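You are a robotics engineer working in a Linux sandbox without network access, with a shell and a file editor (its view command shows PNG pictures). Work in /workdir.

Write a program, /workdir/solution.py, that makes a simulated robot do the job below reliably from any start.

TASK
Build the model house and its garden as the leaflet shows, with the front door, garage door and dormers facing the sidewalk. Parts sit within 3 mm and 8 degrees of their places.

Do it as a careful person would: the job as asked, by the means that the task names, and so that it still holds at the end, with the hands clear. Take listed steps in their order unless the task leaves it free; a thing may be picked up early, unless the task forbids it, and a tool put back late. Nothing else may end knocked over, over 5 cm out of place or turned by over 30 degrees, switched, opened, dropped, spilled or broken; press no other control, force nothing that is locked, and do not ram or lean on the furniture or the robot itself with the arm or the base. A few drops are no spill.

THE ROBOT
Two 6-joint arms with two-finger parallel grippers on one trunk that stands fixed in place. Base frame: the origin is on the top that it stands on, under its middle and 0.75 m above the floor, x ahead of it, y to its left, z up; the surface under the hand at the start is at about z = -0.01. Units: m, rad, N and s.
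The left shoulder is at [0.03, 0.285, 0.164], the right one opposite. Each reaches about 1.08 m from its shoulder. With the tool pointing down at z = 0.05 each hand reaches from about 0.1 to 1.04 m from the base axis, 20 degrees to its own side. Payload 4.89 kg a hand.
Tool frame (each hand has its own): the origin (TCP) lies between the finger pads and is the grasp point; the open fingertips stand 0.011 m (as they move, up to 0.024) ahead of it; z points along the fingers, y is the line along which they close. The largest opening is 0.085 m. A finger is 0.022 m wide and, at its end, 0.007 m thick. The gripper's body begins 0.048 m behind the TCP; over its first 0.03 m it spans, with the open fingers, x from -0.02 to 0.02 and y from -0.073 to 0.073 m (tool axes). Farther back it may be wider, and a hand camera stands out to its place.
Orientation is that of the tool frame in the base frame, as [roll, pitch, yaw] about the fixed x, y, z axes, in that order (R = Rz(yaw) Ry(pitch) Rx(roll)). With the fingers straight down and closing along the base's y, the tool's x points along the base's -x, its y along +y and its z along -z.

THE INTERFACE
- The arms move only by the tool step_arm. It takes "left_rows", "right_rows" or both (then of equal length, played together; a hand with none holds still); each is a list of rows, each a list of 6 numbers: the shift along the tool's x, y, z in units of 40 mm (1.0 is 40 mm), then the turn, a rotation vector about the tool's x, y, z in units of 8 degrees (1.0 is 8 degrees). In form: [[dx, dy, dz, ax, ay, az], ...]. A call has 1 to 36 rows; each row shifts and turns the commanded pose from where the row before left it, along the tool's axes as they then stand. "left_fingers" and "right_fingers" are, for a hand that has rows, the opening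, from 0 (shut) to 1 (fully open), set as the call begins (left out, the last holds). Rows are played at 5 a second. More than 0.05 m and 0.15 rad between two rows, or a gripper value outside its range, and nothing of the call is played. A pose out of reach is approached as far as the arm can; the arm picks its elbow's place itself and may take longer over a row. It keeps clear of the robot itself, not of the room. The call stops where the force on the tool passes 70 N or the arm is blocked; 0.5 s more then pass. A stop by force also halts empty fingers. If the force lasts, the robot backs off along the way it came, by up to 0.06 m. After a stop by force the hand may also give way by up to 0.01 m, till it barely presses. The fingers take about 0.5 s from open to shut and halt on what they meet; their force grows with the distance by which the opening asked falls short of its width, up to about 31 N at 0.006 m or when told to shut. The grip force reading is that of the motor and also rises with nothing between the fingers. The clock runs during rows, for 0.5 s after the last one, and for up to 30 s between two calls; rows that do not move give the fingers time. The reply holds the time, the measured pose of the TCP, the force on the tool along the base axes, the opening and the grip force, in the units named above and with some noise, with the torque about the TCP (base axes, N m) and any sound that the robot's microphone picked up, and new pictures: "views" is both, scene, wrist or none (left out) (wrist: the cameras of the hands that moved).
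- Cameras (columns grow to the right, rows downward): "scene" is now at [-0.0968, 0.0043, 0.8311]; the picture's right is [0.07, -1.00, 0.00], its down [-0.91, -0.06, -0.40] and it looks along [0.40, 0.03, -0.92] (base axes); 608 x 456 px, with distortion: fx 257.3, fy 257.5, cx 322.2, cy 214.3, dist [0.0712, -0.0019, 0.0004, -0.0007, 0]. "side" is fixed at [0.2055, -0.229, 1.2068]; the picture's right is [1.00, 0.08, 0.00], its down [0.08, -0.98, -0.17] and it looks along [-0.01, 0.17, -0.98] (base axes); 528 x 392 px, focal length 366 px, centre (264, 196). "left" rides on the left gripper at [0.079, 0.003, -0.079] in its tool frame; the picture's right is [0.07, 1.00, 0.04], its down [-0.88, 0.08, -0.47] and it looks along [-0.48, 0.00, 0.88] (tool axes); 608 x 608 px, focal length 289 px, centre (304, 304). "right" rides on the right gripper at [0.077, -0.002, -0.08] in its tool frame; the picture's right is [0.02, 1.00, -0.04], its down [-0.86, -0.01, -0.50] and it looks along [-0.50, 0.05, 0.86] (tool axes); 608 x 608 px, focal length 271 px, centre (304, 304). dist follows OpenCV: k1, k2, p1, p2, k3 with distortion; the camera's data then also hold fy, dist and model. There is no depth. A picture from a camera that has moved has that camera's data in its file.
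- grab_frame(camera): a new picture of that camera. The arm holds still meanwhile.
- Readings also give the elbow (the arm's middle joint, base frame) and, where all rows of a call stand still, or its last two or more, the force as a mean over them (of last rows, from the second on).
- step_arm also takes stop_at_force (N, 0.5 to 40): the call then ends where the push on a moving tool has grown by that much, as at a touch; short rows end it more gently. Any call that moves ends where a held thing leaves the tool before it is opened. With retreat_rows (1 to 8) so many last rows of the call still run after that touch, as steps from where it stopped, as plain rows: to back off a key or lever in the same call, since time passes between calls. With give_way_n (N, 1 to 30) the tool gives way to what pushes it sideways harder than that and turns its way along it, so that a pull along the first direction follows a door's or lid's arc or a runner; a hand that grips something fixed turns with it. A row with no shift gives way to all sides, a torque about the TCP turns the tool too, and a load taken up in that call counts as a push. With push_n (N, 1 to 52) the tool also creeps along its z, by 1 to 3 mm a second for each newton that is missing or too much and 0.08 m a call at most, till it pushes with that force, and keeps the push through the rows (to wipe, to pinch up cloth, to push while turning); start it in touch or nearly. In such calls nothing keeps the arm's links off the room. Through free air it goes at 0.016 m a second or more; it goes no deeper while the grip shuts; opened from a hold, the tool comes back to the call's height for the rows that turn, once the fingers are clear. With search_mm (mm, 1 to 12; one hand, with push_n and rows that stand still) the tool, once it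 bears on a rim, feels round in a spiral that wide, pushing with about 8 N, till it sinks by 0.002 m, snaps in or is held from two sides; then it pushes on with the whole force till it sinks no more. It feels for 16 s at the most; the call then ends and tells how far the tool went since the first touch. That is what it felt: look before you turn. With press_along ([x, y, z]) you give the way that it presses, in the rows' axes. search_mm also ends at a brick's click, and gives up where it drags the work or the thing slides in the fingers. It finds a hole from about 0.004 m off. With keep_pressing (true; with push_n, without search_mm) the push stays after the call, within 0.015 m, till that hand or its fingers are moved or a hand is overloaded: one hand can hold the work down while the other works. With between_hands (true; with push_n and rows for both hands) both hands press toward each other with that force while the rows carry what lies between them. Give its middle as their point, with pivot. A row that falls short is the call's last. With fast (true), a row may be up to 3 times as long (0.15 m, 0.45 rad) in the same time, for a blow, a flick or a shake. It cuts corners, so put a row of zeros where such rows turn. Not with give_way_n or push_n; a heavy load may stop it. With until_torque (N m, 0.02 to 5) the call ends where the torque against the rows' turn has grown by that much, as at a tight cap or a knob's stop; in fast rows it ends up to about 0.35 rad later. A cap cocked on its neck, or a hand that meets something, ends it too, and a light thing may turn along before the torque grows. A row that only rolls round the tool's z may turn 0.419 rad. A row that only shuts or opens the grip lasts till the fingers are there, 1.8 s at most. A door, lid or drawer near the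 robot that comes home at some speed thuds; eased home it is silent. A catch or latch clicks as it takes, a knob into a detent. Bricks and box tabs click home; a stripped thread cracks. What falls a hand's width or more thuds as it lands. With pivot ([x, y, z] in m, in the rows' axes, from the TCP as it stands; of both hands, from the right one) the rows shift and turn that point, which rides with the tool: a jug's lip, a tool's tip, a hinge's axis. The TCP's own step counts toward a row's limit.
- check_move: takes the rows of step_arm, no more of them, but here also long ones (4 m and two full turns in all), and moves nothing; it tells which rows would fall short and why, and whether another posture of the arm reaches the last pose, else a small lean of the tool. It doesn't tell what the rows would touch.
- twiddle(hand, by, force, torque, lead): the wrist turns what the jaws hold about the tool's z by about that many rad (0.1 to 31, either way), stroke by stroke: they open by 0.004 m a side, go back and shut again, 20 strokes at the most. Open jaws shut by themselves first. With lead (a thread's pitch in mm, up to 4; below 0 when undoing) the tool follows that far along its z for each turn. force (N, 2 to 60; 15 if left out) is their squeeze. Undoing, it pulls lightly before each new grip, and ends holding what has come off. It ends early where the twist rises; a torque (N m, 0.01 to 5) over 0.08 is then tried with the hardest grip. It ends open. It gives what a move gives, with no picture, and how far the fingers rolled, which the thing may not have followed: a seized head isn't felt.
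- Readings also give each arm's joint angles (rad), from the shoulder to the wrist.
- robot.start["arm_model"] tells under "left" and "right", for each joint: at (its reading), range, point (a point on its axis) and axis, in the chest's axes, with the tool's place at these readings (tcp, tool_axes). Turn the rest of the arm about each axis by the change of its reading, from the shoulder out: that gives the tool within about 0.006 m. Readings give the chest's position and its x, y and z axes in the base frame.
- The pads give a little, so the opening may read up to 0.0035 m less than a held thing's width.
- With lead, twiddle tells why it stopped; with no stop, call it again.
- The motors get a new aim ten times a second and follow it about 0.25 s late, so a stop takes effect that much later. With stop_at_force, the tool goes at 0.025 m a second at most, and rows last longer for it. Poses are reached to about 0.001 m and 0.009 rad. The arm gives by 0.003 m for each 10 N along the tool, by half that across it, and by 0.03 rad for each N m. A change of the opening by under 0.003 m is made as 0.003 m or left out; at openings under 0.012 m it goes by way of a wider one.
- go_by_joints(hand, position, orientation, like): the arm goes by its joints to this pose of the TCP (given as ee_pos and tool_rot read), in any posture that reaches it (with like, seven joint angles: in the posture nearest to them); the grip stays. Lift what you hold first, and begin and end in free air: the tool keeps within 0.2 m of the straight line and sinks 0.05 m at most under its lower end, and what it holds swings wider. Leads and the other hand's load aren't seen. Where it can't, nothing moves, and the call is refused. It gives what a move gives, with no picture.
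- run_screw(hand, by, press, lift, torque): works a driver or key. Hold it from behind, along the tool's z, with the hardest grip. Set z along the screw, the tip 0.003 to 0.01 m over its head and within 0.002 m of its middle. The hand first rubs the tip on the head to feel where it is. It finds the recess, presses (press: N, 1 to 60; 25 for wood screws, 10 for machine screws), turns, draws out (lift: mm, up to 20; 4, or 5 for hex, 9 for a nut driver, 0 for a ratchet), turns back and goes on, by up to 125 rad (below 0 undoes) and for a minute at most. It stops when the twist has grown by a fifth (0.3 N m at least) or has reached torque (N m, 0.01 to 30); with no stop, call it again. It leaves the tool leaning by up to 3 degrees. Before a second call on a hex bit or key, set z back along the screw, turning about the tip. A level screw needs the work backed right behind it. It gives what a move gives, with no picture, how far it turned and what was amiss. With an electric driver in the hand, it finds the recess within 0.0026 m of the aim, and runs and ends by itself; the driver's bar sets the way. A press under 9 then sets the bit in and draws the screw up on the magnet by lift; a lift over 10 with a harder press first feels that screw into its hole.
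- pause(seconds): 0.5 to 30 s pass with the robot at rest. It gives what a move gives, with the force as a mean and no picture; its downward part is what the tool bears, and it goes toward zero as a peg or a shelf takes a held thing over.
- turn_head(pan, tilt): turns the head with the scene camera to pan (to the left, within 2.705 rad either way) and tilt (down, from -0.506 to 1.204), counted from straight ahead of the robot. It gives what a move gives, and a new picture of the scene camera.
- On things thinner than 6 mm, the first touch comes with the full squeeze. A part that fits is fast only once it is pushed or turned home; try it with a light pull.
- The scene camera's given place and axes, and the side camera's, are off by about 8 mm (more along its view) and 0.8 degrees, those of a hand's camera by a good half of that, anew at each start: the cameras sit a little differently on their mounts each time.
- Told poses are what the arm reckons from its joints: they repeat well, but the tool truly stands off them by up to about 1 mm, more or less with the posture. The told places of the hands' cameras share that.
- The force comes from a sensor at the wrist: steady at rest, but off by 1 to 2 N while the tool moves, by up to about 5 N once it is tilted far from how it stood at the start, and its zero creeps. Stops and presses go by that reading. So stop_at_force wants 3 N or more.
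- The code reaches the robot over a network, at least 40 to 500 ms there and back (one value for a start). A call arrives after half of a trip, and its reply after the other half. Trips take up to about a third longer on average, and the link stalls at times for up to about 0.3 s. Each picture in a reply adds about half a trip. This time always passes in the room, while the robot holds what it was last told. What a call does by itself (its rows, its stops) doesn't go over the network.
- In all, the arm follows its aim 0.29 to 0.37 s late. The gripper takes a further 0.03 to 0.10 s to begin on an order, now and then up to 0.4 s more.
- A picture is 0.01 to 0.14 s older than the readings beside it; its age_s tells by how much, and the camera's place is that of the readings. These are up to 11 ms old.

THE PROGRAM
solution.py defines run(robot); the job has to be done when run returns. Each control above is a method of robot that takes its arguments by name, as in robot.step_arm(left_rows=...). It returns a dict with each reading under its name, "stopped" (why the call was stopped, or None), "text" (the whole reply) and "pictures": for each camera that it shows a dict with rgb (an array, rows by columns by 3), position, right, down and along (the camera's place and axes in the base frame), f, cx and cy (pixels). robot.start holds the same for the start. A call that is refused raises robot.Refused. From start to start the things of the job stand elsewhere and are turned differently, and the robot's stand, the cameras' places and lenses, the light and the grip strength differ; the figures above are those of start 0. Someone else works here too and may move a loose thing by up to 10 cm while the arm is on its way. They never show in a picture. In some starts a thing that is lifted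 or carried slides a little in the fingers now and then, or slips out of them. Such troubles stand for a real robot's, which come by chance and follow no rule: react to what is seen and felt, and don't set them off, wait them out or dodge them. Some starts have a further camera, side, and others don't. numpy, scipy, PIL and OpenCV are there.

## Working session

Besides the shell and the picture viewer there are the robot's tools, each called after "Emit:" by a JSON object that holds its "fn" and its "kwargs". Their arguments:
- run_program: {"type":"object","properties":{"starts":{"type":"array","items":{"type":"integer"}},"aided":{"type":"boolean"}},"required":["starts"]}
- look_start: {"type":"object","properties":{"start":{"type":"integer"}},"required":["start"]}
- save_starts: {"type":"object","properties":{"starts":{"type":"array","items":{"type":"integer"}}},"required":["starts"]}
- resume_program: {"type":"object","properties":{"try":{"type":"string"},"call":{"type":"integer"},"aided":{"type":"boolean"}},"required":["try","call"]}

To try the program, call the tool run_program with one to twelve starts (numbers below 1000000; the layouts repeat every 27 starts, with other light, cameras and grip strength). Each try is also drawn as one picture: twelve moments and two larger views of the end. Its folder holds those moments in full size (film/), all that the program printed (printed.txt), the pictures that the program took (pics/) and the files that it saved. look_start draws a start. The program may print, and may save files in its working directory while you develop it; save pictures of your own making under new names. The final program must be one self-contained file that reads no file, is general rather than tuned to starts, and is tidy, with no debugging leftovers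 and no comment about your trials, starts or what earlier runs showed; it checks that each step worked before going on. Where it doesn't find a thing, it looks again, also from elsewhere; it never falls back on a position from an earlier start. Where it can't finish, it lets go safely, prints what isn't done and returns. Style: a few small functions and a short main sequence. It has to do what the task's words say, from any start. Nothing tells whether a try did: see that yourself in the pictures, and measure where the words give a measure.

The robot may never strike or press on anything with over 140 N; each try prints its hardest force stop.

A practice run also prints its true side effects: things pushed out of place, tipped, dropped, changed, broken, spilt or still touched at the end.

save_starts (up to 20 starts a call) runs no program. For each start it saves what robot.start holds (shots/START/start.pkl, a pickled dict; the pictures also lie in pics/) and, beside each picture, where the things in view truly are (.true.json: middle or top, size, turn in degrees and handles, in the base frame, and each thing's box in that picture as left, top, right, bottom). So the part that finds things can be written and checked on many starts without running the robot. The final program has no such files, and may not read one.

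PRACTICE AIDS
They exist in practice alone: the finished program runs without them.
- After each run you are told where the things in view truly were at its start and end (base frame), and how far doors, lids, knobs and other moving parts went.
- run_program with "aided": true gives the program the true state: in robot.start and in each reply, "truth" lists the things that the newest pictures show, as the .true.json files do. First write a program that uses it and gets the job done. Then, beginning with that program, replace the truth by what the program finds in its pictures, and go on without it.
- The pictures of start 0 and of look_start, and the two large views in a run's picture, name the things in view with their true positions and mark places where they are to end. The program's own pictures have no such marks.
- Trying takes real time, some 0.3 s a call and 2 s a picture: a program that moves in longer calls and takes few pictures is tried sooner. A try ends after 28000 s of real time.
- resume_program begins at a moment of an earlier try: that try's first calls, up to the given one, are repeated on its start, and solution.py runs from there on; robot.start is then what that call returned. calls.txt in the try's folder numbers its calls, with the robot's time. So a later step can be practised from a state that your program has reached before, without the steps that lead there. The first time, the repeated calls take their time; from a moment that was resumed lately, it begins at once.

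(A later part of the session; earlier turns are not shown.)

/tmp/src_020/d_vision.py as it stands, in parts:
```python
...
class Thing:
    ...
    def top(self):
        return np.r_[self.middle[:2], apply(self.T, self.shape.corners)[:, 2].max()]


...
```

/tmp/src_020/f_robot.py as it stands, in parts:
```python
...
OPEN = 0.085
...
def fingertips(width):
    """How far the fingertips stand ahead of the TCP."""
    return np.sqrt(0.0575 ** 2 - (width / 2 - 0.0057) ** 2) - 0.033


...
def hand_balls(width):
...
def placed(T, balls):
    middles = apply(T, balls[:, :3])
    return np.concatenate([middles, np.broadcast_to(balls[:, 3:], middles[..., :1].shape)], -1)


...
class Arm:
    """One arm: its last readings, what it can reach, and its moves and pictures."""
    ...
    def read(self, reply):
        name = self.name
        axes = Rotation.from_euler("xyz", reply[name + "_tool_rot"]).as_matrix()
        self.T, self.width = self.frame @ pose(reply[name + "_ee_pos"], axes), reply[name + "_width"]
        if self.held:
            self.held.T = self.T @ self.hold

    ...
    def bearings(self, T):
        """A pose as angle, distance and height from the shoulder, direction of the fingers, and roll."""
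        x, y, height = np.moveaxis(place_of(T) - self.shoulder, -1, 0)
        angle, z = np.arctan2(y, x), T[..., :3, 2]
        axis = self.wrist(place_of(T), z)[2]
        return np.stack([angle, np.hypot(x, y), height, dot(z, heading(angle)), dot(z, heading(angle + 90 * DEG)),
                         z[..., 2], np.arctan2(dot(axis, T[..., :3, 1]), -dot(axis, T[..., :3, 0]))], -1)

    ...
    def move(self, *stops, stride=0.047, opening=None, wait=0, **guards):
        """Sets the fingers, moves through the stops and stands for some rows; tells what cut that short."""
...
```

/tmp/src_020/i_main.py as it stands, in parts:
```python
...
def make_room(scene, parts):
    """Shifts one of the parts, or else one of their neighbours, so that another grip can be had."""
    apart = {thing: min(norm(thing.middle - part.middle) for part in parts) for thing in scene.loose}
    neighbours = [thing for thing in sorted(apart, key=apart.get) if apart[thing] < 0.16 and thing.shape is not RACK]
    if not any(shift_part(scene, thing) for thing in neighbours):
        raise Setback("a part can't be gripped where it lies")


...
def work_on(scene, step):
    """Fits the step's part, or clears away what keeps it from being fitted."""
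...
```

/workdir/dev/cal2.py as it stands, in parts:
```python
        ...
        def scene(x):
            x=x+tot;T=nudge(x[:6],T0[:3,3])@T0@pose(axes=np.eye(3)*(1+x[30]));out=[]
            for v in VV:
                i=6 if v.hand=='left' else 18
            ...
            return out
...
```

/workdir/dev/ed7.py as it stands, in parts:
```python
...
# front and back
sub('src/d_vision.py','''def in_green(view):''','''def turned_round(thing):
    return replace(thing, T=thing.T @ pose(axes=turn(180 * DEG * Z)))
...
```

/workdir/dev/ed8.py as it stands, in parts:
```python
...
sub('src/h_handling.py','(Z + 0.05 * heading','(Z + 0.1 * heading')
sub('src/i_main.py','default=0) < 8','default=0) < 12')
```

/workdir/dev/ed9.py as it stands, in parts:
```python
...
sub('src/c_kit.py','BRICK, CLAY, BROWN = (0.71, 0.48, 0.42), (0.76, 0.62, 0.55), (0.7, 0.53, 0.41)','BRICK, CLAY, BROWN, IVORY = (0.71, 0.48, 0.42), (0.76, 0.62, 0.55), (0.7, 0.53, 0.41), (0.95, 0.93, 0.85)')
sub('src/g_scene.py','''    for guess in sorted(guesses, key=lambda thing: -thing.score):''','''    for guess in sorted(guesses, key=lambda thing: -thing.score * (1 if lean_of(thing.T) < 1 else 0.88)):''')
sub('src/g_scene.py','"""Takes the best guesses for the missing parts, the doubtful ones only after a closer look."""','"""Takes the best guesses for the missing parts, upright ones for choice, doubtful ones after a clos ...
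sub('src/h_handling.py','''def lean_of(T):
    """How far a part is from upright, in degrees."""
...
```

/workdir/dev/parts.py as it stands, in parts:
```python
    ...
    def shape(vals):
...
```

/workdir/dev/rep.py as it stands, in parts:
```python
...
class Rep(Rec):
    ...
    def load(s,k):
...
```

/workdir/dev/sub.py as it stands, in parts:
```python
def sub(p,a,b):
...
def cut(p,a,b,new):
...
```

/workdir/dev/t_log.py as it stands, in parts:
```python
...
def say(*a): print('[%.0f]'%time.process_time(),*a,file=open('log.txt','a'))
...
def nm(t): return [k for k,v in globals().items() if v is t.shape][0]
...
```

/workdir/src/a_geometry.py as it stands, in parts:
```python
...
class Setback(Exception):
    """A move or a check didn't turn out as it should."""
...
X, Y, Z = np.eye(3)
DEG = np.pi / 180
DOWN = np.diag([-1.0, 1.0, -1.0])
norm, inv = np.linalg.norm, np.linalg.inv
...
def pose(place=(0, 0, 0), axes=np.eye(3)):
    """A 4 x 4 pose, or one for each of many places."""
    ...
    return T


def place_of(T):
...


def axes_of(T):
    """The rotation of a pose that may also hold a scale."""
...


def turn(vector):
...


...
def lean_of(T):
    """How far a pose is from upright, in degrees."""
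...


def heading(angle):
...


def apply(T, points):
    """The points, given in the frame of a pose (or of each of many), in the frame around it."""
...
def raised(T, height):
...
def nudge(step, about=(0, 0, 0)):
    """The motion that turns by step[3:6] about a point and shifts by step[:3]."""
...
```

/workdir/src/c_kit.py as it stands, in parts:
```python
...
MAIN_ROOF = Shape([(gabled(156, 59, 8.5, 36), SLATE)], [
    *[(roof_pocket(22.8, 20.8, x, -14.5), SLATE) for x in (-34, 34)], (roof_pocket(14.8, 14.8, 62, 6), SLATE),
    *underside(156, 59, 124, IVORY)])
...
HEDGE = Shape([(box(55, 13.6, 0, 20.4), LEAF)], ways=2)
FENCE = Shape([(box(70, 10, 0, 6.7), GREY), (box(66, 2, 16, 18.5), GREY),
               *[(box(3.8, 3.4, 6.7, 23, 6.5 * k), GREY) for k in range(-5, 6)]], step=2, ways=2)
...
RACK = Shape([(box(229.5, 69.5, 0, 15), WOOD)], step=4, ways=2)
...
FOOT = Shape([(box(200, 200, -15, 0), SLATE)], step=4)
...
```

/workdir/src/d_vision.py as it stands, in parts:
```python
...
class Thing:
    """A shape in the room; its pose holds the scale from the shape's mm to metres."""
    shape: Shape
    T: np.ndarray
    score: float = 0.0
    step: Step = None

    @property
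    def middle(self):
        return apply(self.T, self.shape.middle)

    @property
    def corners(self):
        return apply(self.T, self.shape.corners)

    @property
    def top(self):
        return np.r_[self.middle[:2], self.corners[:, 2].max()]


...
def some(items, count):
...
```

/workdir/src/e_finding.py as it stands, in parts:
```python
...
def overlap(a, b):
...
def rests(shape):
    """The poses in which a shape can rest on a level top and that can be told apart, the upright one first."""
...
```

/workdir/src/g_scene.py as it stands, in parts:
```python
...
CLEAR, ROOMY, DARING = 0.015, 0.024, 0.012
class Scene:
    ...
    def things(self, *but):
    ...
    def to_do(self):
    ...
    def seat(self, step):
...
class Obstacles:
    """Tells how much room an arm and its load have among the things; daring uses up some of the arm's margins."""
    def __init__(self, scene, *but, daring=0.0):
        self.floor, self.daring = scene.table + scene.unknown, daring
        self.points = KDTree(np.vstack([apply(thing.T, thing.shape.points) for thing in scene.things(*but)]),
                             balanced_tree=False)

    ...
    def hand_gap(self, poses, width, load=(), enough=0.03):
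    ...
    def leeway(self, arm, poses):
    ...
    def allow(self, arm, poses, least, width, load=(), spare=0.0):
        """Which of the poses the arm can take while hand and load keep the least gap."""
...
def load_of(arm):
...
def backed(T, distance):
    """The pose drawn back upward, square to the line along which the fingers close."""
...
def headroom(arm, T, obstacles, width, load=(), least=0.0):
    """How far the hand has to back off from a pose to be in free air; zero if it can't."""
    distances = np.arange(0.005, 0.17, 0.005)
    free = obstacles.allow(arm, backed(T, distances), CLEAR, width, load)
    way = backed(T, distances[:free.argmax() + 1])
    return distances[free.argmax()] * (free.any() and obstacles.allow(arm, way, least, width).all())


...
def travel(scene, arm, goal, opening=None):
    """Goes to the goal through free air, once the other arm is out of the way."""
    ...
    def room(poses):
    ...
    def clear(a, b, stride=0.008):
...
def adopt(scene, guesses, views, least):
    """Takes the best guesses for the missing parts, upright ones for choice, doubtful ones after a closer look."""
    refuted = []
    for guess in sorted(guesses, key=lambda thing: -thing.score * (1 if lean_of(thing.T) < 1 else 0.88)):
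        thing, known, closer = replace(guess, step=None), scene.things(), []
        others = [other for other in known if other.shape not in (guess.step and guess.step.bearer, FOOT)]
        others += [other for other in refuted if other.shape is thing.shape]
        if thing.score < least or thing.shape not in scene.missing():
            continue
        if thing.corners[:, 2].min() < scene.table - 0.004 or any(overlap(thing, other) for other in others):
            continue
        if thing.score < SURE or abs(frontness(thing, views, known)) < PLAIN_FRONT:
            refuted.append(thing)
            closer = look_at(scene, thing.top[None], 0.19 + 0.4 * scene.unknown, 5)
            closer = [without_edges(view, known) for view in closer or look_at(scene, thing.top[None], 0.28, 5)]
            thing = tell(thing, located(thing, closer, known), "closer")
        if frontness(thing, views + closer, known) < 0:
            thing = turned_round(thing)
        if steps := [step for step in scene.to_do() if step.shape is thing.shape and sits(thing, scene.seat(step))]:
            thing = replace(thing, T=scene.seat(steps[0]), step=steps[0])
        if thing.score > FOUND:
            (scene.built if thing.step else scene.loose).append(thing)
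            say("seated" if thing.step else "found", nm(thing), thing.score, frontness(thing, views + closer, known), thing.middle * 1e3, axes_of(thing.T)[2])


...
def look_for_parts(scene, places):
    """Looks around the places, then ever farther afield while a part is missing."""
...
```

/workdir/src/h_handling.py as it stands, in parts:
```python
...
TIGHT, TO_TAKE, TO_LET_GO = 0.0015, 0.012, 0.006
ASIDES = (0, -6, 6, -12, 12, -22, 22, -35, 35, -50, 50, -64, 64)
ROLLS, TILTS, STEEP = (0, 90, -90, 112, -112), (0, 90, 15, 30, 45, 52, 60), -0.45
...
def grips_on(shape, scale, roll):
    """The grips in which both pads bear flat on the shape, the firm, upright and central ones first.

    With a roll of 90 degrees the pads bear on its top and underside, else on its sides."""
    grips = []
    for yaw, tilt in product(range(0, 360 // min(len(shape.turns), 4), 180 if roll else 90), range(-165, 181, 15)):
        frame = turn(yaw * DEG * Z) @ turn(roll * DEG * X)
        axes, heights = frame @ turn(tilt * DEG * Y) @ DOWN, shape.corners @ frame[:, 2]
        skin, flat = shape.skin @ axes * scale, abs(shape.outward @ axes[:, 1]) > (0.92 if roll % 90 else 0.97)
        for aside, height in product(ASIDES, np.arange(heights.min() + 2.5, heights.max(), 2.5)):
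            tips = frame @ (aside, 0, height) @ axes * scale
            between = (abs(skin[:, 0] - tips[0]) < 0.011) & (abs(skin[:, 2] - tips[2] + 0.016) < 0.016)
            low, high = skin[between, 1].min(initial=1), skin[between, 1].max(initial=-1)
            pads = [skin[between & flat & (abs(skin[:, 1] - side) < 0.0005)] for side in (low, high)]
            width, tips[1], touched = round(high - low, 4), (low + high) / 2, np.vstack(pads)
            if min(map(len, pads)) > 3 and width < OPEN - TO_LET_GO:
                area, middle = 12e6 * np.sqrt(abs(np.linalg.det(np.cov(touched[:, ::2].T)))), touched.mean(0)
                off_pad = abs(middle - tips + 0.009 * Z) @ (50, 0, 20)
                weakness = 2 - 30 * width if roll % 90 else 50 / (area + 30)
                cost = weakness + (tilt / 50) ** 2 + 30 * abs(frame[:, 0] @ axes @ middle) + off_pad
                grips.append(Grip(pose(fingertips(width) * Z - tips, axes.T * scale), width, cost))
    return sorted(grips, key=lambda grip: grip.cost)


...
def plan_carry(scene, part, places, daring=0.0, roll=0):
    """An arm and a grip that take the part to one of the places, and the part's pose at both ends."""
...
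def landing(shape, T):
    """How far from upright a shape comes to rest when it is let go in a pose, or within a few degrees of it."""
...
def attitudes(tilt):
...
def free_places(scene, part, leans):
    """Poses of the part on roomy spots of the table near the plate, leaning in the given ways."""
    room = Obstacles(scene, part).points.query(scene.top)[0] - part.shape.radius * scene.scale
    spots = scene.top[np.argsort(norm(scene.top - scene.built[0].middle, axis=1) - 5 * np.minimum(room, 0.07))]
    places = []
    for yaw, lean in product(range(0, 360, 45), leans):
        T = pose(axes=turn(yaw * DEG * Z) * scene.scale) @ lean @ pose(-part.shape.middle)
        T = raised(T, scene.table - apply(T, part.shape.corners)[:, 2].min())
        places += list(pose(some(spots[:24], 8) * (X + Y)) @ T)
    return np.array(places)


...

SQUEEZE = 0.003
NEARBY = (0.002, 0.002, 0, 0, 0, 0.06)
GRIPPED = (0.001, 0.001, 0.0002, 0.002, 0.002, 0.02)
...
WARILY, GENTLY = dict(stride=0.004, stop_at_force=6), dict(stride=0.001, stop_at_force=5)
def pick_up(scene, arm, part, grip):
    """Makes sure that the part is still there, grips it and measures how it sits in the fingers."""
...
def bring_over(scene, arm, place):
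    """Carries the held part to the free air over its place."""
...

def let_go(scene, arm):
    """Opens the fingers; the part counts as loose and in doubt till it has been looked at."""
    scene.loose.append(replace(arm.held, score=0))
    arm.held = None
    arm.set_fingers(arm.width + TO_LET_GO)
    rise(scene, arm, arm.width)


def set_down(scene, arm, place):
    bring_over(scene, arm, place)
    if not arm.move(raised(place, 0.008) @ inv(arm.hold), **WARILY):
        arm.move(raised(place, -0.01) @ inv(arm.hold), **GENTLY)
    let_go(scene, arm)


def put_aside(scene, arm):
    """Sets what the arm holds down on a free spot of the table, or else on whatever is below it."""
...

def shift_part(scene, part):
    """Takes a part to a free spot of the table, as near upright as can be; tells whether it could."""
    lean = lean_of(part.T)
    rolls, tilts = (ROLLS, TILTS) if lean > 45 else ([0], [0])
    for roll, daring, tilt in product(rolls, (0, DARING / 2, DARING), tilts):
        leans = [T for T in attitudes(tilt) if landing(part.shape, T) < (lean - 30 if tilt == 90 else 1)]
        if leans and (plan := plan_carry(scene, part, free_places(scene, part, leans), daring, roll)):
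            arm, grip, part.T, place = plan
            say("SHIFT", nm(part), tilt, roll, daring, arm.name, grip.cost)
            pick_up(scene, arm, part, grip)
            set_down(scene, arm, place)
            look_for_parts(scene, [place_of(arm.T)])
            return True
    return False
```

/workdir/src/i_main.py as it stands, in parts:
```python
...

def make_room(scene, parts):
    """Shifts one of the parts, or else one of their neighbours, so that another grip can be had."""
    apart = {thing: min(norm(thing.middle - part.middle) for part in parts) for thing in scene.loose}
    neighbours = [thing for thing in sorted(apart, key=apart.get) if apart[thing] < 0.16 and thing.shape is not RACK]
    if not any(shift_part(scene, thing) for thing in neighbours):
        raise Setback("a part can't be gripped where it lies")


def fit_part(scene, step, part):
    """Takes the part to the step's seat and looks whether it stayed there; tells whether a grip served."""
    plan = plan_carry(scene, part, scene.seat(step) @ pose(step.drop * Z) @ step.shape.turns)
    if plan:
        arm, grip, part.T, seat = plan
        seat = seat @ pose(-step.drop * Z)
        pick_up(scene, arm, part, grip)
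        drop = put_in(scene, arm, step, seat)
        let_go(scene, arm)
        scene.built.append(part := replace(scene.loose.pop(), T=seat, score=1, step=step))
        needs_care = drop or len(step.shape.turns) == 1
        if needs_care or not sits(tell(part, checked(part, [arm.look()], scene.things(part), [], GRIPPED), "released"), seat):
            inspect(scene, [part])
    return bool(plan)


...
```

```bash
cd /workdir/dev; python3 - <<'E'
from sub import *
s=open('/workdir/src/h_handling.py').read()
s+='''

def plan_drag(scene, part):
    """An arm, its pose with the fingertips on a part, and a level shift that takes the part to where there is more room."""
    others, skin = Obstacles(scene, part, daring=DARING), apply(part.T, part.shape.skin)
    spot = skin[np.argmax(skin[:, 2] - 2 * norm((skin - skin.mean(0))[:, :2], axis=1))]
    paths = heading(np.arange(16) * 22.5 * DEG)[:, None] * np.linspace(0, 0.07, 8)[:, None]
    crowding = (1 / (others.points.query(paths[:, :, None] + some(skin, 60))[0] + 0.004)).mean((1, 2))
    paths = paths[np.argsort(crowding + 30 * norm(spot + paths[:, -1] - scene.built[0].middle, axis=1))]
    for path, tilt, yaw, arm in product(paths[:5], (0, 25, -25, 50, -50), range(0, 360, 30), scene.arms):
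        hand = pose(spot, turn(yaw * DEG * Z) @ turn(tilt * DEG * Y) @ DOWN) @ pose(-fingertips(NARROW) * Z)
        hand = raised(hand, 0.011 * abs(np.sin(tilt * DEG)))
        if others.allow(arm, pose(path) @ hand, TIGHT, NARROW).all() and headroom(arm, hand, others, NARROW):
            return arm, hand, path[-1]
    return None


def drag_part(scene, part):
    """Presses lightly on a part and draws it along the table; tells whether it could."""
    if plan := plan_drag(scene, part):
        arm, hand, shift = plan
        say("DRAG", nm(part), arm.name, place_of(hand), hand[:3, 2], shift)
        travel(scene, arm, backed(hand, headroom(arm, hand, Obstacles(scene, daring=DARING), NARROW) or 0.03), NARROW)
        part.score = 0
        arm.move(raised(hand, -0.006), **GENTLY)
        arm.move(pose(shift) @ arm.T, stride=0.004, push_n=5, press_along=(-hand[2, :3]).tolist())
        part.T = pose(shift) @ part.T
        look_for_parts(scene, [part.middle])
    return bool(plan)
'''
open('/workdir/src/h_handling.py','w').write(s)
sub('src/h_handling.py','SQUEEZE = 0.003\n','SQUEEZE, NARROW = 0.003, 0.002\n')
sub('src/i_main.py','''    if not any(shift_part(scene, thing) for thing in neighbours):
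''','''    if not any(shift_part(scene, thing) for thing in neighbours) and not any(drag_part(scene, part) for part in parts):
''')
E
cat > t_try.py <<'E'

def trial(sc):
    look_for_parts(sc,[np.array([.38,.2,0])])
    def get(s): return [t for t in sc.loose if t.shape is s][0]
    def topple(part,axis):
        arm=sc.arms[1];way=axes_of(part.T)[:,axis];top=part.top
        for s in (1,-1):
            R=np.c_[s*way,np.cross(-Z,s*way),-Z];T=lambda d,h:pose(top+d*way+(h+fingertips(.002))*Z,R)
            if abs(arm.bearings(T(0,0))[6])<1.7: break
        travel(sc,arm,T(-.035,.03),.002);arm.move(T(-.035,-.005),**WARILY);arm.move(T(.01,-.005),stride=.02);part.score=0
        look_for_parts(sc,[top])
    for name,f in (('hedge',lambda:drag_part(sc,get(HEDGE))),('topple',lambda:topple(get(FENCE),1)),('fence',lambda:drag_part(sc,get(FENCE))),('roof',lambda:drag_part(sc,get(MAIN_ROOF))),('shift',lambda:shift_part(sc,get(FENCE)))):
        say('TRIAL',name)
        try: say(f())
        except Setback as e: say('SETBACK',e)
E
python3 mkresume.py 020_start222 278 1 t_try.py
```

```text
(no output)
```

Emit:
{"fn": "resume_program", "kwargs": {"try": "020_start222", "call": 278, "aided": true}}

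```text
start 222: the program ran to its end; ended at 1073 s after 72 calls; force stops 0; side effects: none; picture: runs/024_start222/film.png
truly, at the start (base frame, m): brick ground floor middle [0.237, 0.396, 0.013], turned 107.0 degrees; upper floor middle [0.287, 0.23, 0.009], turned 174.0 degrees; main roof middle [0.484, 0.318, 0.008], turned 166.0 degrees; dormer middle [0.312, -0.266, 0.006], turned -76.0 degrees; dormer middle [0.362, -0.289, 0.006], turned -162.0 degrees; chimney middle [0.511, -0.363, 0.008], turned -72.0 degrees; brick garage middle [0.28, -0.332, 0.01], turned 144.0 degrees; garage roof middle [0.15, -0.158, 0.003], turned -76.0 degrees; porch deck middle [0.493, -0.079, -0.003], turned -118.0 degrees; porch roof middle [0.445, 0.502, 0.001], turned -103.0 degrees; porch column middle [0.071, -0.2, 0.01], turned 101.0 degrees; porch column middle [0.356, -0.209, 0.01], turned -126.0 degrees; round model tree middle [0.296, -0.219, 0.021], turned -117.0 degrees; round model tree middle [0.324, 0.499, 0.021], turned -50.0 degrees; model cypress middle [0.397, -0.494, 0.031], turned 159.0 degrees; model hedge middle [0.368, -0.413, 0.001], turned -169.0 degrees
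truly, at the end (base frame, m): brick ground floor middle [0.359, 0.037, 0.029], turned -94.0 degrees; upper floor middle [0.359, 0.037, 0.063], turned 86.0 degrees; main roof middle [0.48, 0.031, 0.008], turned -107.0 degrees; dormer middle [0.312, -0.266, 0.006], turned -76.0 degrees; dormer middle [0.362, -0.289, 0.006], turned -162.0 degrees; chimney middle [0.511, -0.363, 0.008], turned -72.0 degrees; brick garage middle [0.346, -0.061, 0.027], turned -94.0 degrees; garage roof middle [0.346, -0.061, 0.052], turned -94.0 degrees; porch deck middle [0.319, 0.054, 0.01], turned -94.0 degrees; porch roof middle [0.32, 0.054, 0.05], turned 86.0 degrees; round model tree middle [0.296, -0.219, 0.021], turned -117.0 degrees; round model tree middle [0.324, 0.499, 0.021], turned -50.0 degrees; model cypress middle [0.397, -0.494, 0.031], turned 159.0 degrees; model hedge middle [0.305, -0.388, 0.001], turned -171.0 degrees; picket fence middle [0.619, -0.334, -0.005], turned 3.0 degrees; model plot middle [0.325, 0.017, 0.002], turned -94.0 degrees
```

```bash
cd /workdir/dev; grep -A4 "DRAG\|TRIAL\|SHIFT" ../runs/024_start222/log.txt | grep -v "grab_frame\|again" | cut -c1-200 | head -60; grep "found\|SETB\|Error" ../runs/024_start222/log.txt | cut -c1-170
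```

```text
[15] TRIAL hedge
[15] DRAG HEDGE left [ 0.3688 -0.4134  0.0345] [ 0.  0. -1.] [-0.0647  0.0268  0.    ]
[16]   #9 left 22 t 853.7 [0.3705, -0.4134, 0.0543] F [-0.3, -0.2, -0.3] w 0.0016  
[16]   #10 left 29 t 859.5 [0.3692, -0.4141, 0.0341] F [0.0, 0.0, 0.7] w 0.0012 stopped in row 26 (left hand): the force on the tool changed by as much as was asked; the commanded pose now lies on the
[16]   #11 left 20 t 864.4 [0.3049, -0.3879, 0.0339] F [1.5, -0.2, 6.2] w 0.0007  
[16]   #12 left 4 t 867.0 [0.3041, -0.3874, 0.0511] F [0.0, -0.7, -0.9] w 0.0021  
--
[21] TRIAL topple
[22]   #21 left 36 t 892.5 [0.5089, 0.6963, 0.3721] F [0.0, -0.3, -0.3] w 0.0851  
[22]   #22 left 26 t 898.6 [-0.3089, 0.7274, 0.3559] F [-0.2, -0.3, -0.5] w 0.0851  
[23]   #23 right 36 t 907.4 [0.5472, -0.274, 0.3348] F [-1.1, 1.0, 0.9] w 0.0028  
[23]   #24 right 9 t 910.0 [0.547, -0.2747, 0.0662] F [-1.0, 1.4, 1.1] w 0.0028  
--
[42] TRIAL fence
[42] DRAG FENCE right [ 0.5489 -0.3305  0.0209] [ 0.  0. -1.] [0.07 0.   0.  ]
[43]   #38 right 21 t 958.0 [0.5486, -0.3305, 0.0512] F [-0.4, 1.6, 1.9] w 0.0012  
[43]   #39 right 36 t 965.1 [0.5481, -0.3299, 0.0242] F [0.4, 2.1, 1.5] w 0.0012 stopped in row 32 (right hand): the force on the tool changed by as much as was asked; the commanded pose now lies on t
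[43]   #40 right 20 t 970.0 [0.6181, -0.3307, 0.0244] F [-2.7, 2.1, 6.3] w 0.0016  
[43]   #41 right 10 t 973.4 [0.6187, -0.3307, 0.1127] F [-0.6, 1.6, 0.3] w 0.0012  
--
[68] TRIAL roof
[68] DRAG MAIN_ROOF left [0.4772 0.0906 0.0493] [ 0.  0. -1.] [-0.   -0.07  0.  ]
[68]   #54 right 36 t 1024.2 [-0.1485, -0.8695, 0.3457] F [1.0, 1.2, 1.2] w 0.0851  
[68]   #55 right 9 t 1026.9 [-0.3069, -0.7311, 0.3514] F [0.4, 0.7, 1.3] w 0.0851  
[69]   #56 left 36 t 1036.1 [0.5591, 0.255, 0.3488] F [0.1, -0.6, -0.5] w 0.0021  
[69]   #57 left 15 t 1040.0 [0.4771, 0.0923, 0.0679] F [-0.6, -0.5, 0.1] w 0.0021  
--
[96] TRIAL shift
[108] False
[15] found MAIN_ROOF 0.6834119300923472 112.20262527261275 [477.6417  90.0119   9.0022] [ 0.0242 -0.0088  0.9997]
[21] found HEDGE 0.9077528216497064 inf [ 304.9798 -388.4171    0.6936] [0. 0. 1.]
[42] found FENCE 0.8021066034758695 inf [ 548.8786 -330.8338   -5.1041] [ 0.      0.9801 -0.1984]
[68] found FENCE 0.7708192095025661 inf [ 618.3041 -333.6929   -5.1041] [ 0.      0.9801 -0.1984]
[96] found MAIN_ROOF 0.8315450385991052 222.6046432473098 [480.4098  30.8398   7.6288] [ 0.0001 -0.01    1.    ]
```

```bash
cd /workdir/dev; python3 - <<'E'
from sub import *
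sub('src/h_handling.py','np.arange(heights.min() + 2.5, heights.max(), 2.5)','np.arange(heights.min(), heights.max(), 2.5)')
sub('src/h_handling.py','''    """Poses of the part on roomy spots of the table near the plate, leaning in the given ways."""''','''    """Poses of the part just above roomy spots of the table near the plate, leaning in the given ways."""''')
sub('src/h_handling.py','T = raised(T, scene.table - apply(T, part.shape.corners)[:, 2].min())','T = raised(T, scene.table + 0.008 - apply(T, part.shape.corners)[:, 2].min())')
cut('src/h_handling.py','def set_down(','    let_go(scene, arm)\n\n\ndef put_aside','''def set_down(scene, arm, place):
    """Lowers the held part till it meets the table, or the hand nearly does, and lets it go."""
    bring_over(scene, arm, place)
    goal = place @ inv(arm.hold)
    _, _, heights, radii = placed(goal, hand_balls(arm.width)).T
    if not arm.move(goal, **WARILY):
        arm.move(raised(goal, max(scene.table - min(heights - radii), -0.018)), **GENTLY)
''')
E
python3 q18.py | cut -c1-200 | grep -v direct
```

```text
DECK [-0.  0. -1.] shift (90, 0, 0) hand 60>30 w32 cost 6.4 up [-1.  0.  0.] lands 90 0s
GROUND_FLOOR [0. 1. 0.] shift (30, 90, 0) hand 0>60 w42 cost 0.1 up [0.  0.5 0.9] lands 0 6s
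GROUND_FLOOR [ 0. -1.  0.] shift (30, 90, 0) hand 0>60 w42 cost 0.1 up [ 0.  -0.5  0.9] lands 0 3s
GROUND_FLOOR [ 0.   0.2 -1. ] shift (90, 0, 0) hand 61>30 w57 cost 6.2 up [ 1. -0.  0.] lands 90 0s
GROUND_FLOOR [ 0.  -0.2 -1. ] shift (90, 0, 0) hand 61>30 w57 cost 6.2 up [-1.  0.  0.] lands 90 1s
GARAGE [0. 1. 0.] shift (0, 0, 0) hand 45>45 w63 cost 1.1 up [ 0. -0.  1.] lands 0 3s
GARAGE [ 0. -1.  0.] shift (0, 0, 0) hand 30>60 w63 cost 1.7 up [-0. -0.  1.] lands 0 3s
GARAGE [ 0.  -0.2 -1. ] shift (90, 0, 0) hand 61>30 w57 cost 6.0 up [ 1. -0.  0.] lands 90 1s
GARAGE [ 0.   0.2 -1. ] shift (90, 0, 0) hand 46>30 w63 cost 6.0 up [0. 1. 0.] lands 90 1s
GARAGE_ROOF [ 0.  -0.5 -0.8] shift (60, 0, 0) hand 28>60 w63 cost 6.1 up [-0.   0.9  0.5] lands 0 3s
PORCH_ROOF [ 0.4 -0.  -0.9] shift (45, 0, 0) hand 52>60 w32 cost 5.1 up [-0.7  0.   0.7] lands 0 1s
UPPER_FLOOR [0. 1. 0.] shift (30, 90, 0) hand 0>60 w34 cost 0.1 up [ 0.  -0.5  0.9] lands 0 3s
UPPER_FLOOR [ 0.   0.2 -1. ] shift (90, 0, 0) hand 61>30 w57 cost 6.2 up [-1.  0.  0.] lands 90 0s
MAIN_ROOF [ 0.  -0.7 -0.7] shift (52, 112, 0) hand 25>60 w36 cost 1.1 up [ 0.  -0.8  0.6] lands 0 9s
MAIN_ROOF [ 0.   0.7 -0.7] shift (52, 112, 0) hand 25>60 w36 cost 1.1 up [-0.   0.8  0.6] lands 0 7s
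CHIMNEY [-0.  0. -1.] shift (90, 0, 0) hand 60>30 w14 cost 6.0 up [-1.  0.  0.] lands 88 0s
DORMER [ 1. -0.  0.] shift (0, 0, 0) hand 60>30 w21 cost 0.7 up [0. 0. 1.] lands 0 1s
DORMER [ 0.6 -0.  -0.8] shift (90, 0, 0) hand 54>0 w21 cost 3.4 up [-1.  0.  0.] lands 90 0s
HEDGE [0. 1. 0.] shift (0, 0, 0) hand 45>45 w58 cost 1.8 up [-0.  0.  1.] lands 0 1s
FENCE [ 0.   1.  -0.2] shift (0, 0, 0.012) hand 56>45 w72 cost 2.8 up [-0.  0.  1.] lands 0 2s
FENCE [-0.  0. -1.] shift (90, 0, 0) hand 60>30 w10 cost 6.2 up [-1.  0.  0.] lands 92 0s
CYPRESS [-0.  0. -1.] shift (90, 0, 0) hand 60>30 w23 cost 6.2 up [-1.  0.  0.] lands 90 0s
ROUND_TREE [-0.1  0.5 -0.9] shift (90, 0, 0) hand 49>15 w38 cost 4.9 up [-1.  0.  0.] lands 90 0s
ROUND_TREE [-0.  0. -1.] shift (90, 0, 0) hand 60>30 w38 cost 6.3 up [-1.  0.  0.] lands 90 0s
```

```bash
cd /workdir/dev; cat > q35.py <<'E'
from rep import *
r=Rep('015_start135',200);r.load(0);sc=r.scene
part=Thing(FENCE,pose((.42,.33,sc.table),turn(.6*Z)*sc.scale)@rests(FENCE)[1],1);sc.loose=[part]
O,E=Obstacles(sc,part),Obstacles(sc)
for g in grips_on(FENCE,sc.scale,0):
    if g.width>.06:
        H=part.T@FENCE.turns@inv(g.hold)
        for h in H:
            if h[2,2]<STEEP and O.hand_gap(h[None],g.width)>0:
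                G=inv(part.T)@h
                if G[2,2]<0: print(round(g.width*1e3),round(g.cost,1),'lean',round(180-lean_of(h)),'tips',apply(G,fingertips(g.width)*Z).round(1),'gaps',O.hand_gap(h[None],g.width)*1e3,E.hand_gap(h[None],g.width+.012)*1e3,[O.leeway(a,h[None]) for a in sc.arms])
E
python3 q35.py | head -50
```

```text
74 2.5 lean 56 tips [ 0.  6. -0.] gaps [3.819] [5.535] [array([-0.003]), array([-0.019])]
72 2.8 lean 56 tips [0.  6.  7.5] gaps [2.25] [4.64] [array([-0.007]), array([-0.021])]
74 3.2 lean 26 tips [ 0.  -0.   2.5] gaps [1.292] [4.978] [array([0.012]), array([0.012])]
74 3.2 lean 26 tips [ 0.  -0.   2.5] gaps [1.292] [4.978] [array([0.012]), array([0.012])]
74 3.3 lean 26 tips [ 0. -0. -0.] gaps [1.815] [5.21] [array([0.012]), array([0.012])]
74 3.3 lean 26 tips [ 0. -0. -0.] gaps [1.815] [5.21] [array([0.012]), array([0.012])]
74 3.4 lean 26 tips [ 0. -0.  5.] gaps [0.769] [4.455] [array([0.012]), array([0.012])]
74 3.4 lean 26 tips [ 0. -0.  5.] gaps [0.769] [4.455] [array([0.012]), array([0.012])]
74 3.6 lean 26 tips [ 0.  -0.   7.5] gaps [0.246] [3.932] [array([0.012]), array([0.012])]
74 3.6 lean 26 tips [ 0.  -0.   7.5] gaps [0.246] [3.932] [array([0.012]), array([0.012])]
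74 4.3 lean 11 tips [ 0.  -0.   2.5] gaps [3.748] [5.214] [array([0.012]), array([0.012])]
74 4.3 lean 11 tips [ 0.  -0.   2.5] gaps [3.748] [5.214] [array([0.012]), array([0.012])]
74 4.3 lean 11 tips [ 0. -0.  5.] gaps [3.225] [5.24] [array([0.012]), array([0.012])]
74 4.3 lean 11 tips [ 0. -0.  5.] gaps [3.225] [5.24] [array([0.012]), array([0.012])]
74 4.4 lean 11 tips [ 0. -0. -0.] gaps [4.271] [5.223] [array([0.012]), array([0.012])]
74 4.4 lean 11 tips [ 0. -0. -0.] gaps [4.271] [5.223] [array([0.012]), array([0.012])]
74 4.4 lean 11 tips [ 0.  -0.   7.5] gaps [2.702] [5.228] [array([0.012]), array([0.012])]
74 4.4 lean 11 tips [ 0.  -0.   7.5] gaps [2.702] [5.228] [array([0.012]), array([0.012])]
72 4.5 lean 11 tips [ 0.  -0.  17.5] gaps [0.61] [4.849] [array([0.012]), array([0.012])]
72 4.5 lean 11 tips [ 0.  -0.  17.5] gaps [0.61] [4.849] [array([0.012]), array([0.012])]
74 4.6 lean 11 tips [ 0. -0. 10.] gaps [2.179] [5.213] [array([0.012]), array([0.012])]
74 4.6 lean 11 tips [ 0. -0. 10.] gaps [2.179] [5.213] [array([0.012]), array([0.012])]
72 4.7 lean 11 tips [ 0. -0. 20.] gaps [0.087] [4.326] [array([0.012]), array([0.012])]
72 4.7 lean 11 tips [ 0. -0. 20.] gaps [0.087] [4.326] [array([0.012]), array([0.012])]
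74 4.8 lean 11 tips [ 0.  -0.  12.5] gaps [1.656] [5.218] [array([0.012]), array([0.012])]
74 4.8 lean 11 tips [ 0.  -0.  12.5] gaps [1.656] [5.218] [array([0.012]), array([0.012])]
```

```bash
cd /workdir/dev; python3 - <<'E'
from sub import *
sub('src/h_handling.py','ASIDES = (0, -6, 6,','ASIDES = (0, -3, 3, -6, 6,')
cut('src/h_handling.py','def shift_part(','\n\ndef plan_drag','''def ways_to_shift(scene, part):
    """Free places, a daring and a roll: the part as near upright as can be, else as it lies, its top toward the robot."""
    lean, darings = lean_of(part.T), (0, DARING / 2, DARING)
    rolls, tilts = (ROLLS, TILTS) if lean > 45 else ([0], [0])
    for roll, daring, tilt in product(rolls, darings, tilts):
        if leans := [T for T in attitudes(tilt) if landing(part.shape, T) < (lean - 30 if tilt == 90 else 1)]:
            yield free_places(scene, part, leans), daring, roll
    places = free_places(scene, part, [pose(axes=axes_of(part.T))])
    for roll, daring in product(rolls, darings):
        yield places[np.argsort(places[:, 0, 2])[:16]], daring, roll


def shift_part(scene, part):
    """Takes a part to a free spot of the table; tells whether it could."""
    for way in ways_to_shift(scene, part):
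        if plan := plan_carry(scene, part, *way):
            arm, grip, part.T, place = plan
            say("SHIFT", nm(part), round(lean_of(place)), way[2], way[1], arm.name, grip.cost)
            pick_up(scene, arm, part, grip)
            set_down(scene, arm, place)
            look_for_parts(scene, [place_of(arm.T)])
            return True
    return False
''')
sub('src/g_scene.py','''    free = obstacles.allow(arm, backed(T, distances), CLEAR, width, load)
''','''    free = obstacles.allow(arm, backed(T, distances), CLEAR, width, load)
    if obstacles.daring and not free.any():
        free = distances > 0.05
''')
cut('src/i_main.py','def make_room(','\n\ndef fit_part','''def make_room(scene, parts):
    """Shifts one of the parts, or else one of their neighbours, or else drags one, so that another grip can be had."""
    near = KDTree(np.vstack([part.points for part in parts]))
    apart = {thing: near.query(thing.points)[0].min() for thing in scene.loose if thing.shape is not RACK}
    if not any(shift_part(scene, thing) for thing in sorted(apart, key=apart.get) if apart[thing] < 0.06):
        if not any(drag_part(scene, part) for part in parts):
            raise Setback("a part can't be gripped where it lies")
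''')
sub('src/d_vision.py','''    @property
    def corners(self):
        return apply(self.T, self.shape.corners)
''','''    @property
    def points(self):
        return apply(self.T, self.shape.points)
''')
sub('src/d_vision.py','self.corners[:, 2].max()','apply(self.T, self.shape.corners)[:, 2].max()')
sub('src/g_scene.py','thing.corners[:, 2].min()','thing.points[:, 2].min()')
sub('src/g_scene.py','''KDTree(np.vstack([apply(thing.T, thing.shape.points) for thing in scene.things(*but)]),
                             balanced_tree=False)''','''KDTree(np.vstack([thing.points for thing in scene.things(*but)]), balanced_tree=False)''')
E
cat > mc.py <<'E'
"""mc.py SEED N: random tumbled parts; chain of plans with ideal outcomes"""
from rep import *
RUNS=['020_start%d'%s for s in (216,218,220,221,224,228)]+['016_start%d'%s for s in (166,174,154,155,156,158,160)]
class Seated(Exception): pass
log=[]
def pk(scene,arm,part,grip):
    h=headroom(arm,part.T@inv(grip.hold),Obstacles(scene,daring=DARING),grip.width+grip.play)
    core.travel(scene,arm,backed(part.T@inv(grip.hold),h),grip.width+grip.play)
    arm.T,arm.width,arm.held,arm.hold=part.T@inv(grip.hold),grip.width,part,grip.hold;scene.loose.remove(part)
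def carry(scene,arm,place):
    top=headroom(arm,place@inv(arm.hold),Obstacles(scene,daring=DARING),arm.width,load_of(arm),-1) or .05
    core.travel(scene,arm,raised(place,top)@inv(arm.hold))
def settle(scene,part,T):
    s=part.shape;hull=ConvexHull(s.corners).equations;up=Z@axes_of(T);n=hull[np.argmax(hull[:,:3]@up/(hull@np.r_[s.skin.mean(0),1])),:3]
    R=Rotation.align_vectors(-Z,axes_of(T)@n)[0].as_rotvec();T=nudge(np.r_[0,0,0,R],apply(T,s.middle))@T
    part.T=raised(T,scene.table-apply(T,s.corners)[:,2].min())
def sd(scene,arm,place):
    carry(scene,arm,place);part=arm.held;arm.held=None;settle(scene,part,place);scene.loose.append(part)
def pi(scene,arm,step,seat): carry(scene,arm,seat);raise Seated
def reach(arm,*stops,opening=None,**k):
    arm.T=stops[-1];arm.width=min(opening or arm.width,OPEN)
core.pick_up,core.set_down,core.put_in,core.reach=pk,sd,pi,reach;core.look_for_parts=core.snapshot=lambda *a:0;Arm.move=reach
def say(*a):
    if a[0]=='SHIFT': log.append('%s(t%d r%d d%d %s %.1f)'%(a[1][:6] if a[1]!=cur else 'sh',a[2],a[3],a[4]*1e3,a[5][0],a[6]))
    if a[0]=='DRAG': log.append('drag')
core.say=say
def case(seed):
    global cur
    g=np.random.default_rng(seed);run=RUNS[seed//10%len(RUNS)]
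    if R.get('n')!=run: R.update(n=run,r=Rep(run))
    r=R['r'];r.load(g.integers(17));sc=r.scene;st=sc.to_do()[0];part=[t for t in sc.loose if t.shape is st.shape][0];cur=nm(part)
    sc.loose=[t for t in sc.loose if t.shape is not st.shape];O=Obstacles(sc,*[t for t in sc.trunk if t.shape is FOOT])
    for a in sc.arms: a.T,a.barred,a.width=a.parked,[],OPEN
    a,b=part.middle,place_of(sc.seat(st))
    while 1:
        rest=rests(part.shape)[g.integers(len(rests(part.shape)))]
        if g.random()>(min(apply(x,part.shape.middle)[2] for x in rests(part.shape))/apply(rest,part.shape.middle)[2])**2: continue
        p=a+(b-a)*g.random()**2+g.normal(size=3)*.06
        if norm(sc.top[:,:2]-p[:2],axis=1).min()>.03: continue
        q=apply(inv(sc.built[0].T),p);p[2]=sc.table+(abs(q[0])<161 and abs(q[1])<101)*18*sc.scale
        part.T=pose(p,turn(g.uniform(0,7)*Z)*sc.scale)@rest;P=part.points
        if O.points.query(P[P[:,2]>p[2]+.004])[0].min()>.003 and not any(overlap(part,t) for t in sc.things() if t.shape is not FOOT): break
    sc.loose.append(part);return sc,st,part
R={}
if __name__=='__main__':
  for seed in (range(int(sys.argv[1]),int(sys.argv[2])) if len(sys.argv)>2 else eval(sys.argv[1])):
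    sc,st,part=case(seed);log.clear();t=time.process_time();head='%d %s %s up%s'%(seed,cur,(part.middle*1e3).astype(int),axes_of(part.T)[2].round(1));out='LOOP'
    for k in range(8):
        try: work_on(sc,st)
        except Seated: out='ok';break
        except Setback as e:
            log.append(str(e)[:14])
            if "can't" in str(e) or any(a.held for a in sc.arms): out='FAIL';break
    print(out,head,' '.join(log),'%.0fs'%(time.process_time()-t),flush=True)
E
export OMP_NUM_THREADS=1 OPENBLAS_NUM_THREADS=1; (timeout 560 python3 mc.py 0 130 > /tmp/mc0.txt 2>&1 &  timeout 560 python3 mc.py 130 260 > /tmp/mc1.txt 2>&1; wait); cat /tmp/mc0.txt /tmp/mc1.txt | cut -c1-4 | sort | uniq -c; cat /tmp/mc0.txt /tmp/mc1.txt | grep -v "^ok" | cut -c1-260;  cat /tmp/mc0.txt /tmp/mc1.txt | grep "^ok" | awk 'length>125' | cut -c1-260
```

```text
      4     
      2   Fi
      1 Inde
      1 LOOP
      1 Trac
      1 ok 0
     53 ok 1
     11 ok 2
     11 ok 3
     11 ok 4
     11 ok 5
     11 ok 6
     11 ok 7
     11 ok 8
      3 ok 9
LOOP 163 COLUMN [ 345 -386    3] up[0. 1. 0.] sh(t90 r90 d0 r 7.0) sh(t90 r90 d0 r 7.0) sh(t90 r90 d0 r 7.0) sh(t90 r90 d0 r 7.0) sh(t90 r90 d0 r 7.0) sh(t90 r90 d0 r 7.0) sh(t90 r90 d0 r 7.0) sh(t90 r90 d0 r 7.0) 29s
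Traceback (most recent call last):
  File "/workdir/dev/mc.py", line 47, in <module>
    sc,st,part=case(seed);log.clear();t=time.process_time();head='%d %s %s up%s'%(seed,cur,(part.middle*1e3).astype(int),axes_of(part.T)[2].round(1));out='LOOP'
               ~~~~^^^^^^
  File "/workdir/dev/mc.py", line 31, in case
    r=R['r'];r.load(g.integers(17));sc=r.scene;st=sc.to_do()[0];part=[t for t in sc.loose if t.shape is st.shape][0];cur=nm(part)
                                                                     ~~~~~~~~~~~~~~~~~~~~~~~~~~~~~~~~~~~~~~~~~~~~^^^
IndexError: list index out of range
```

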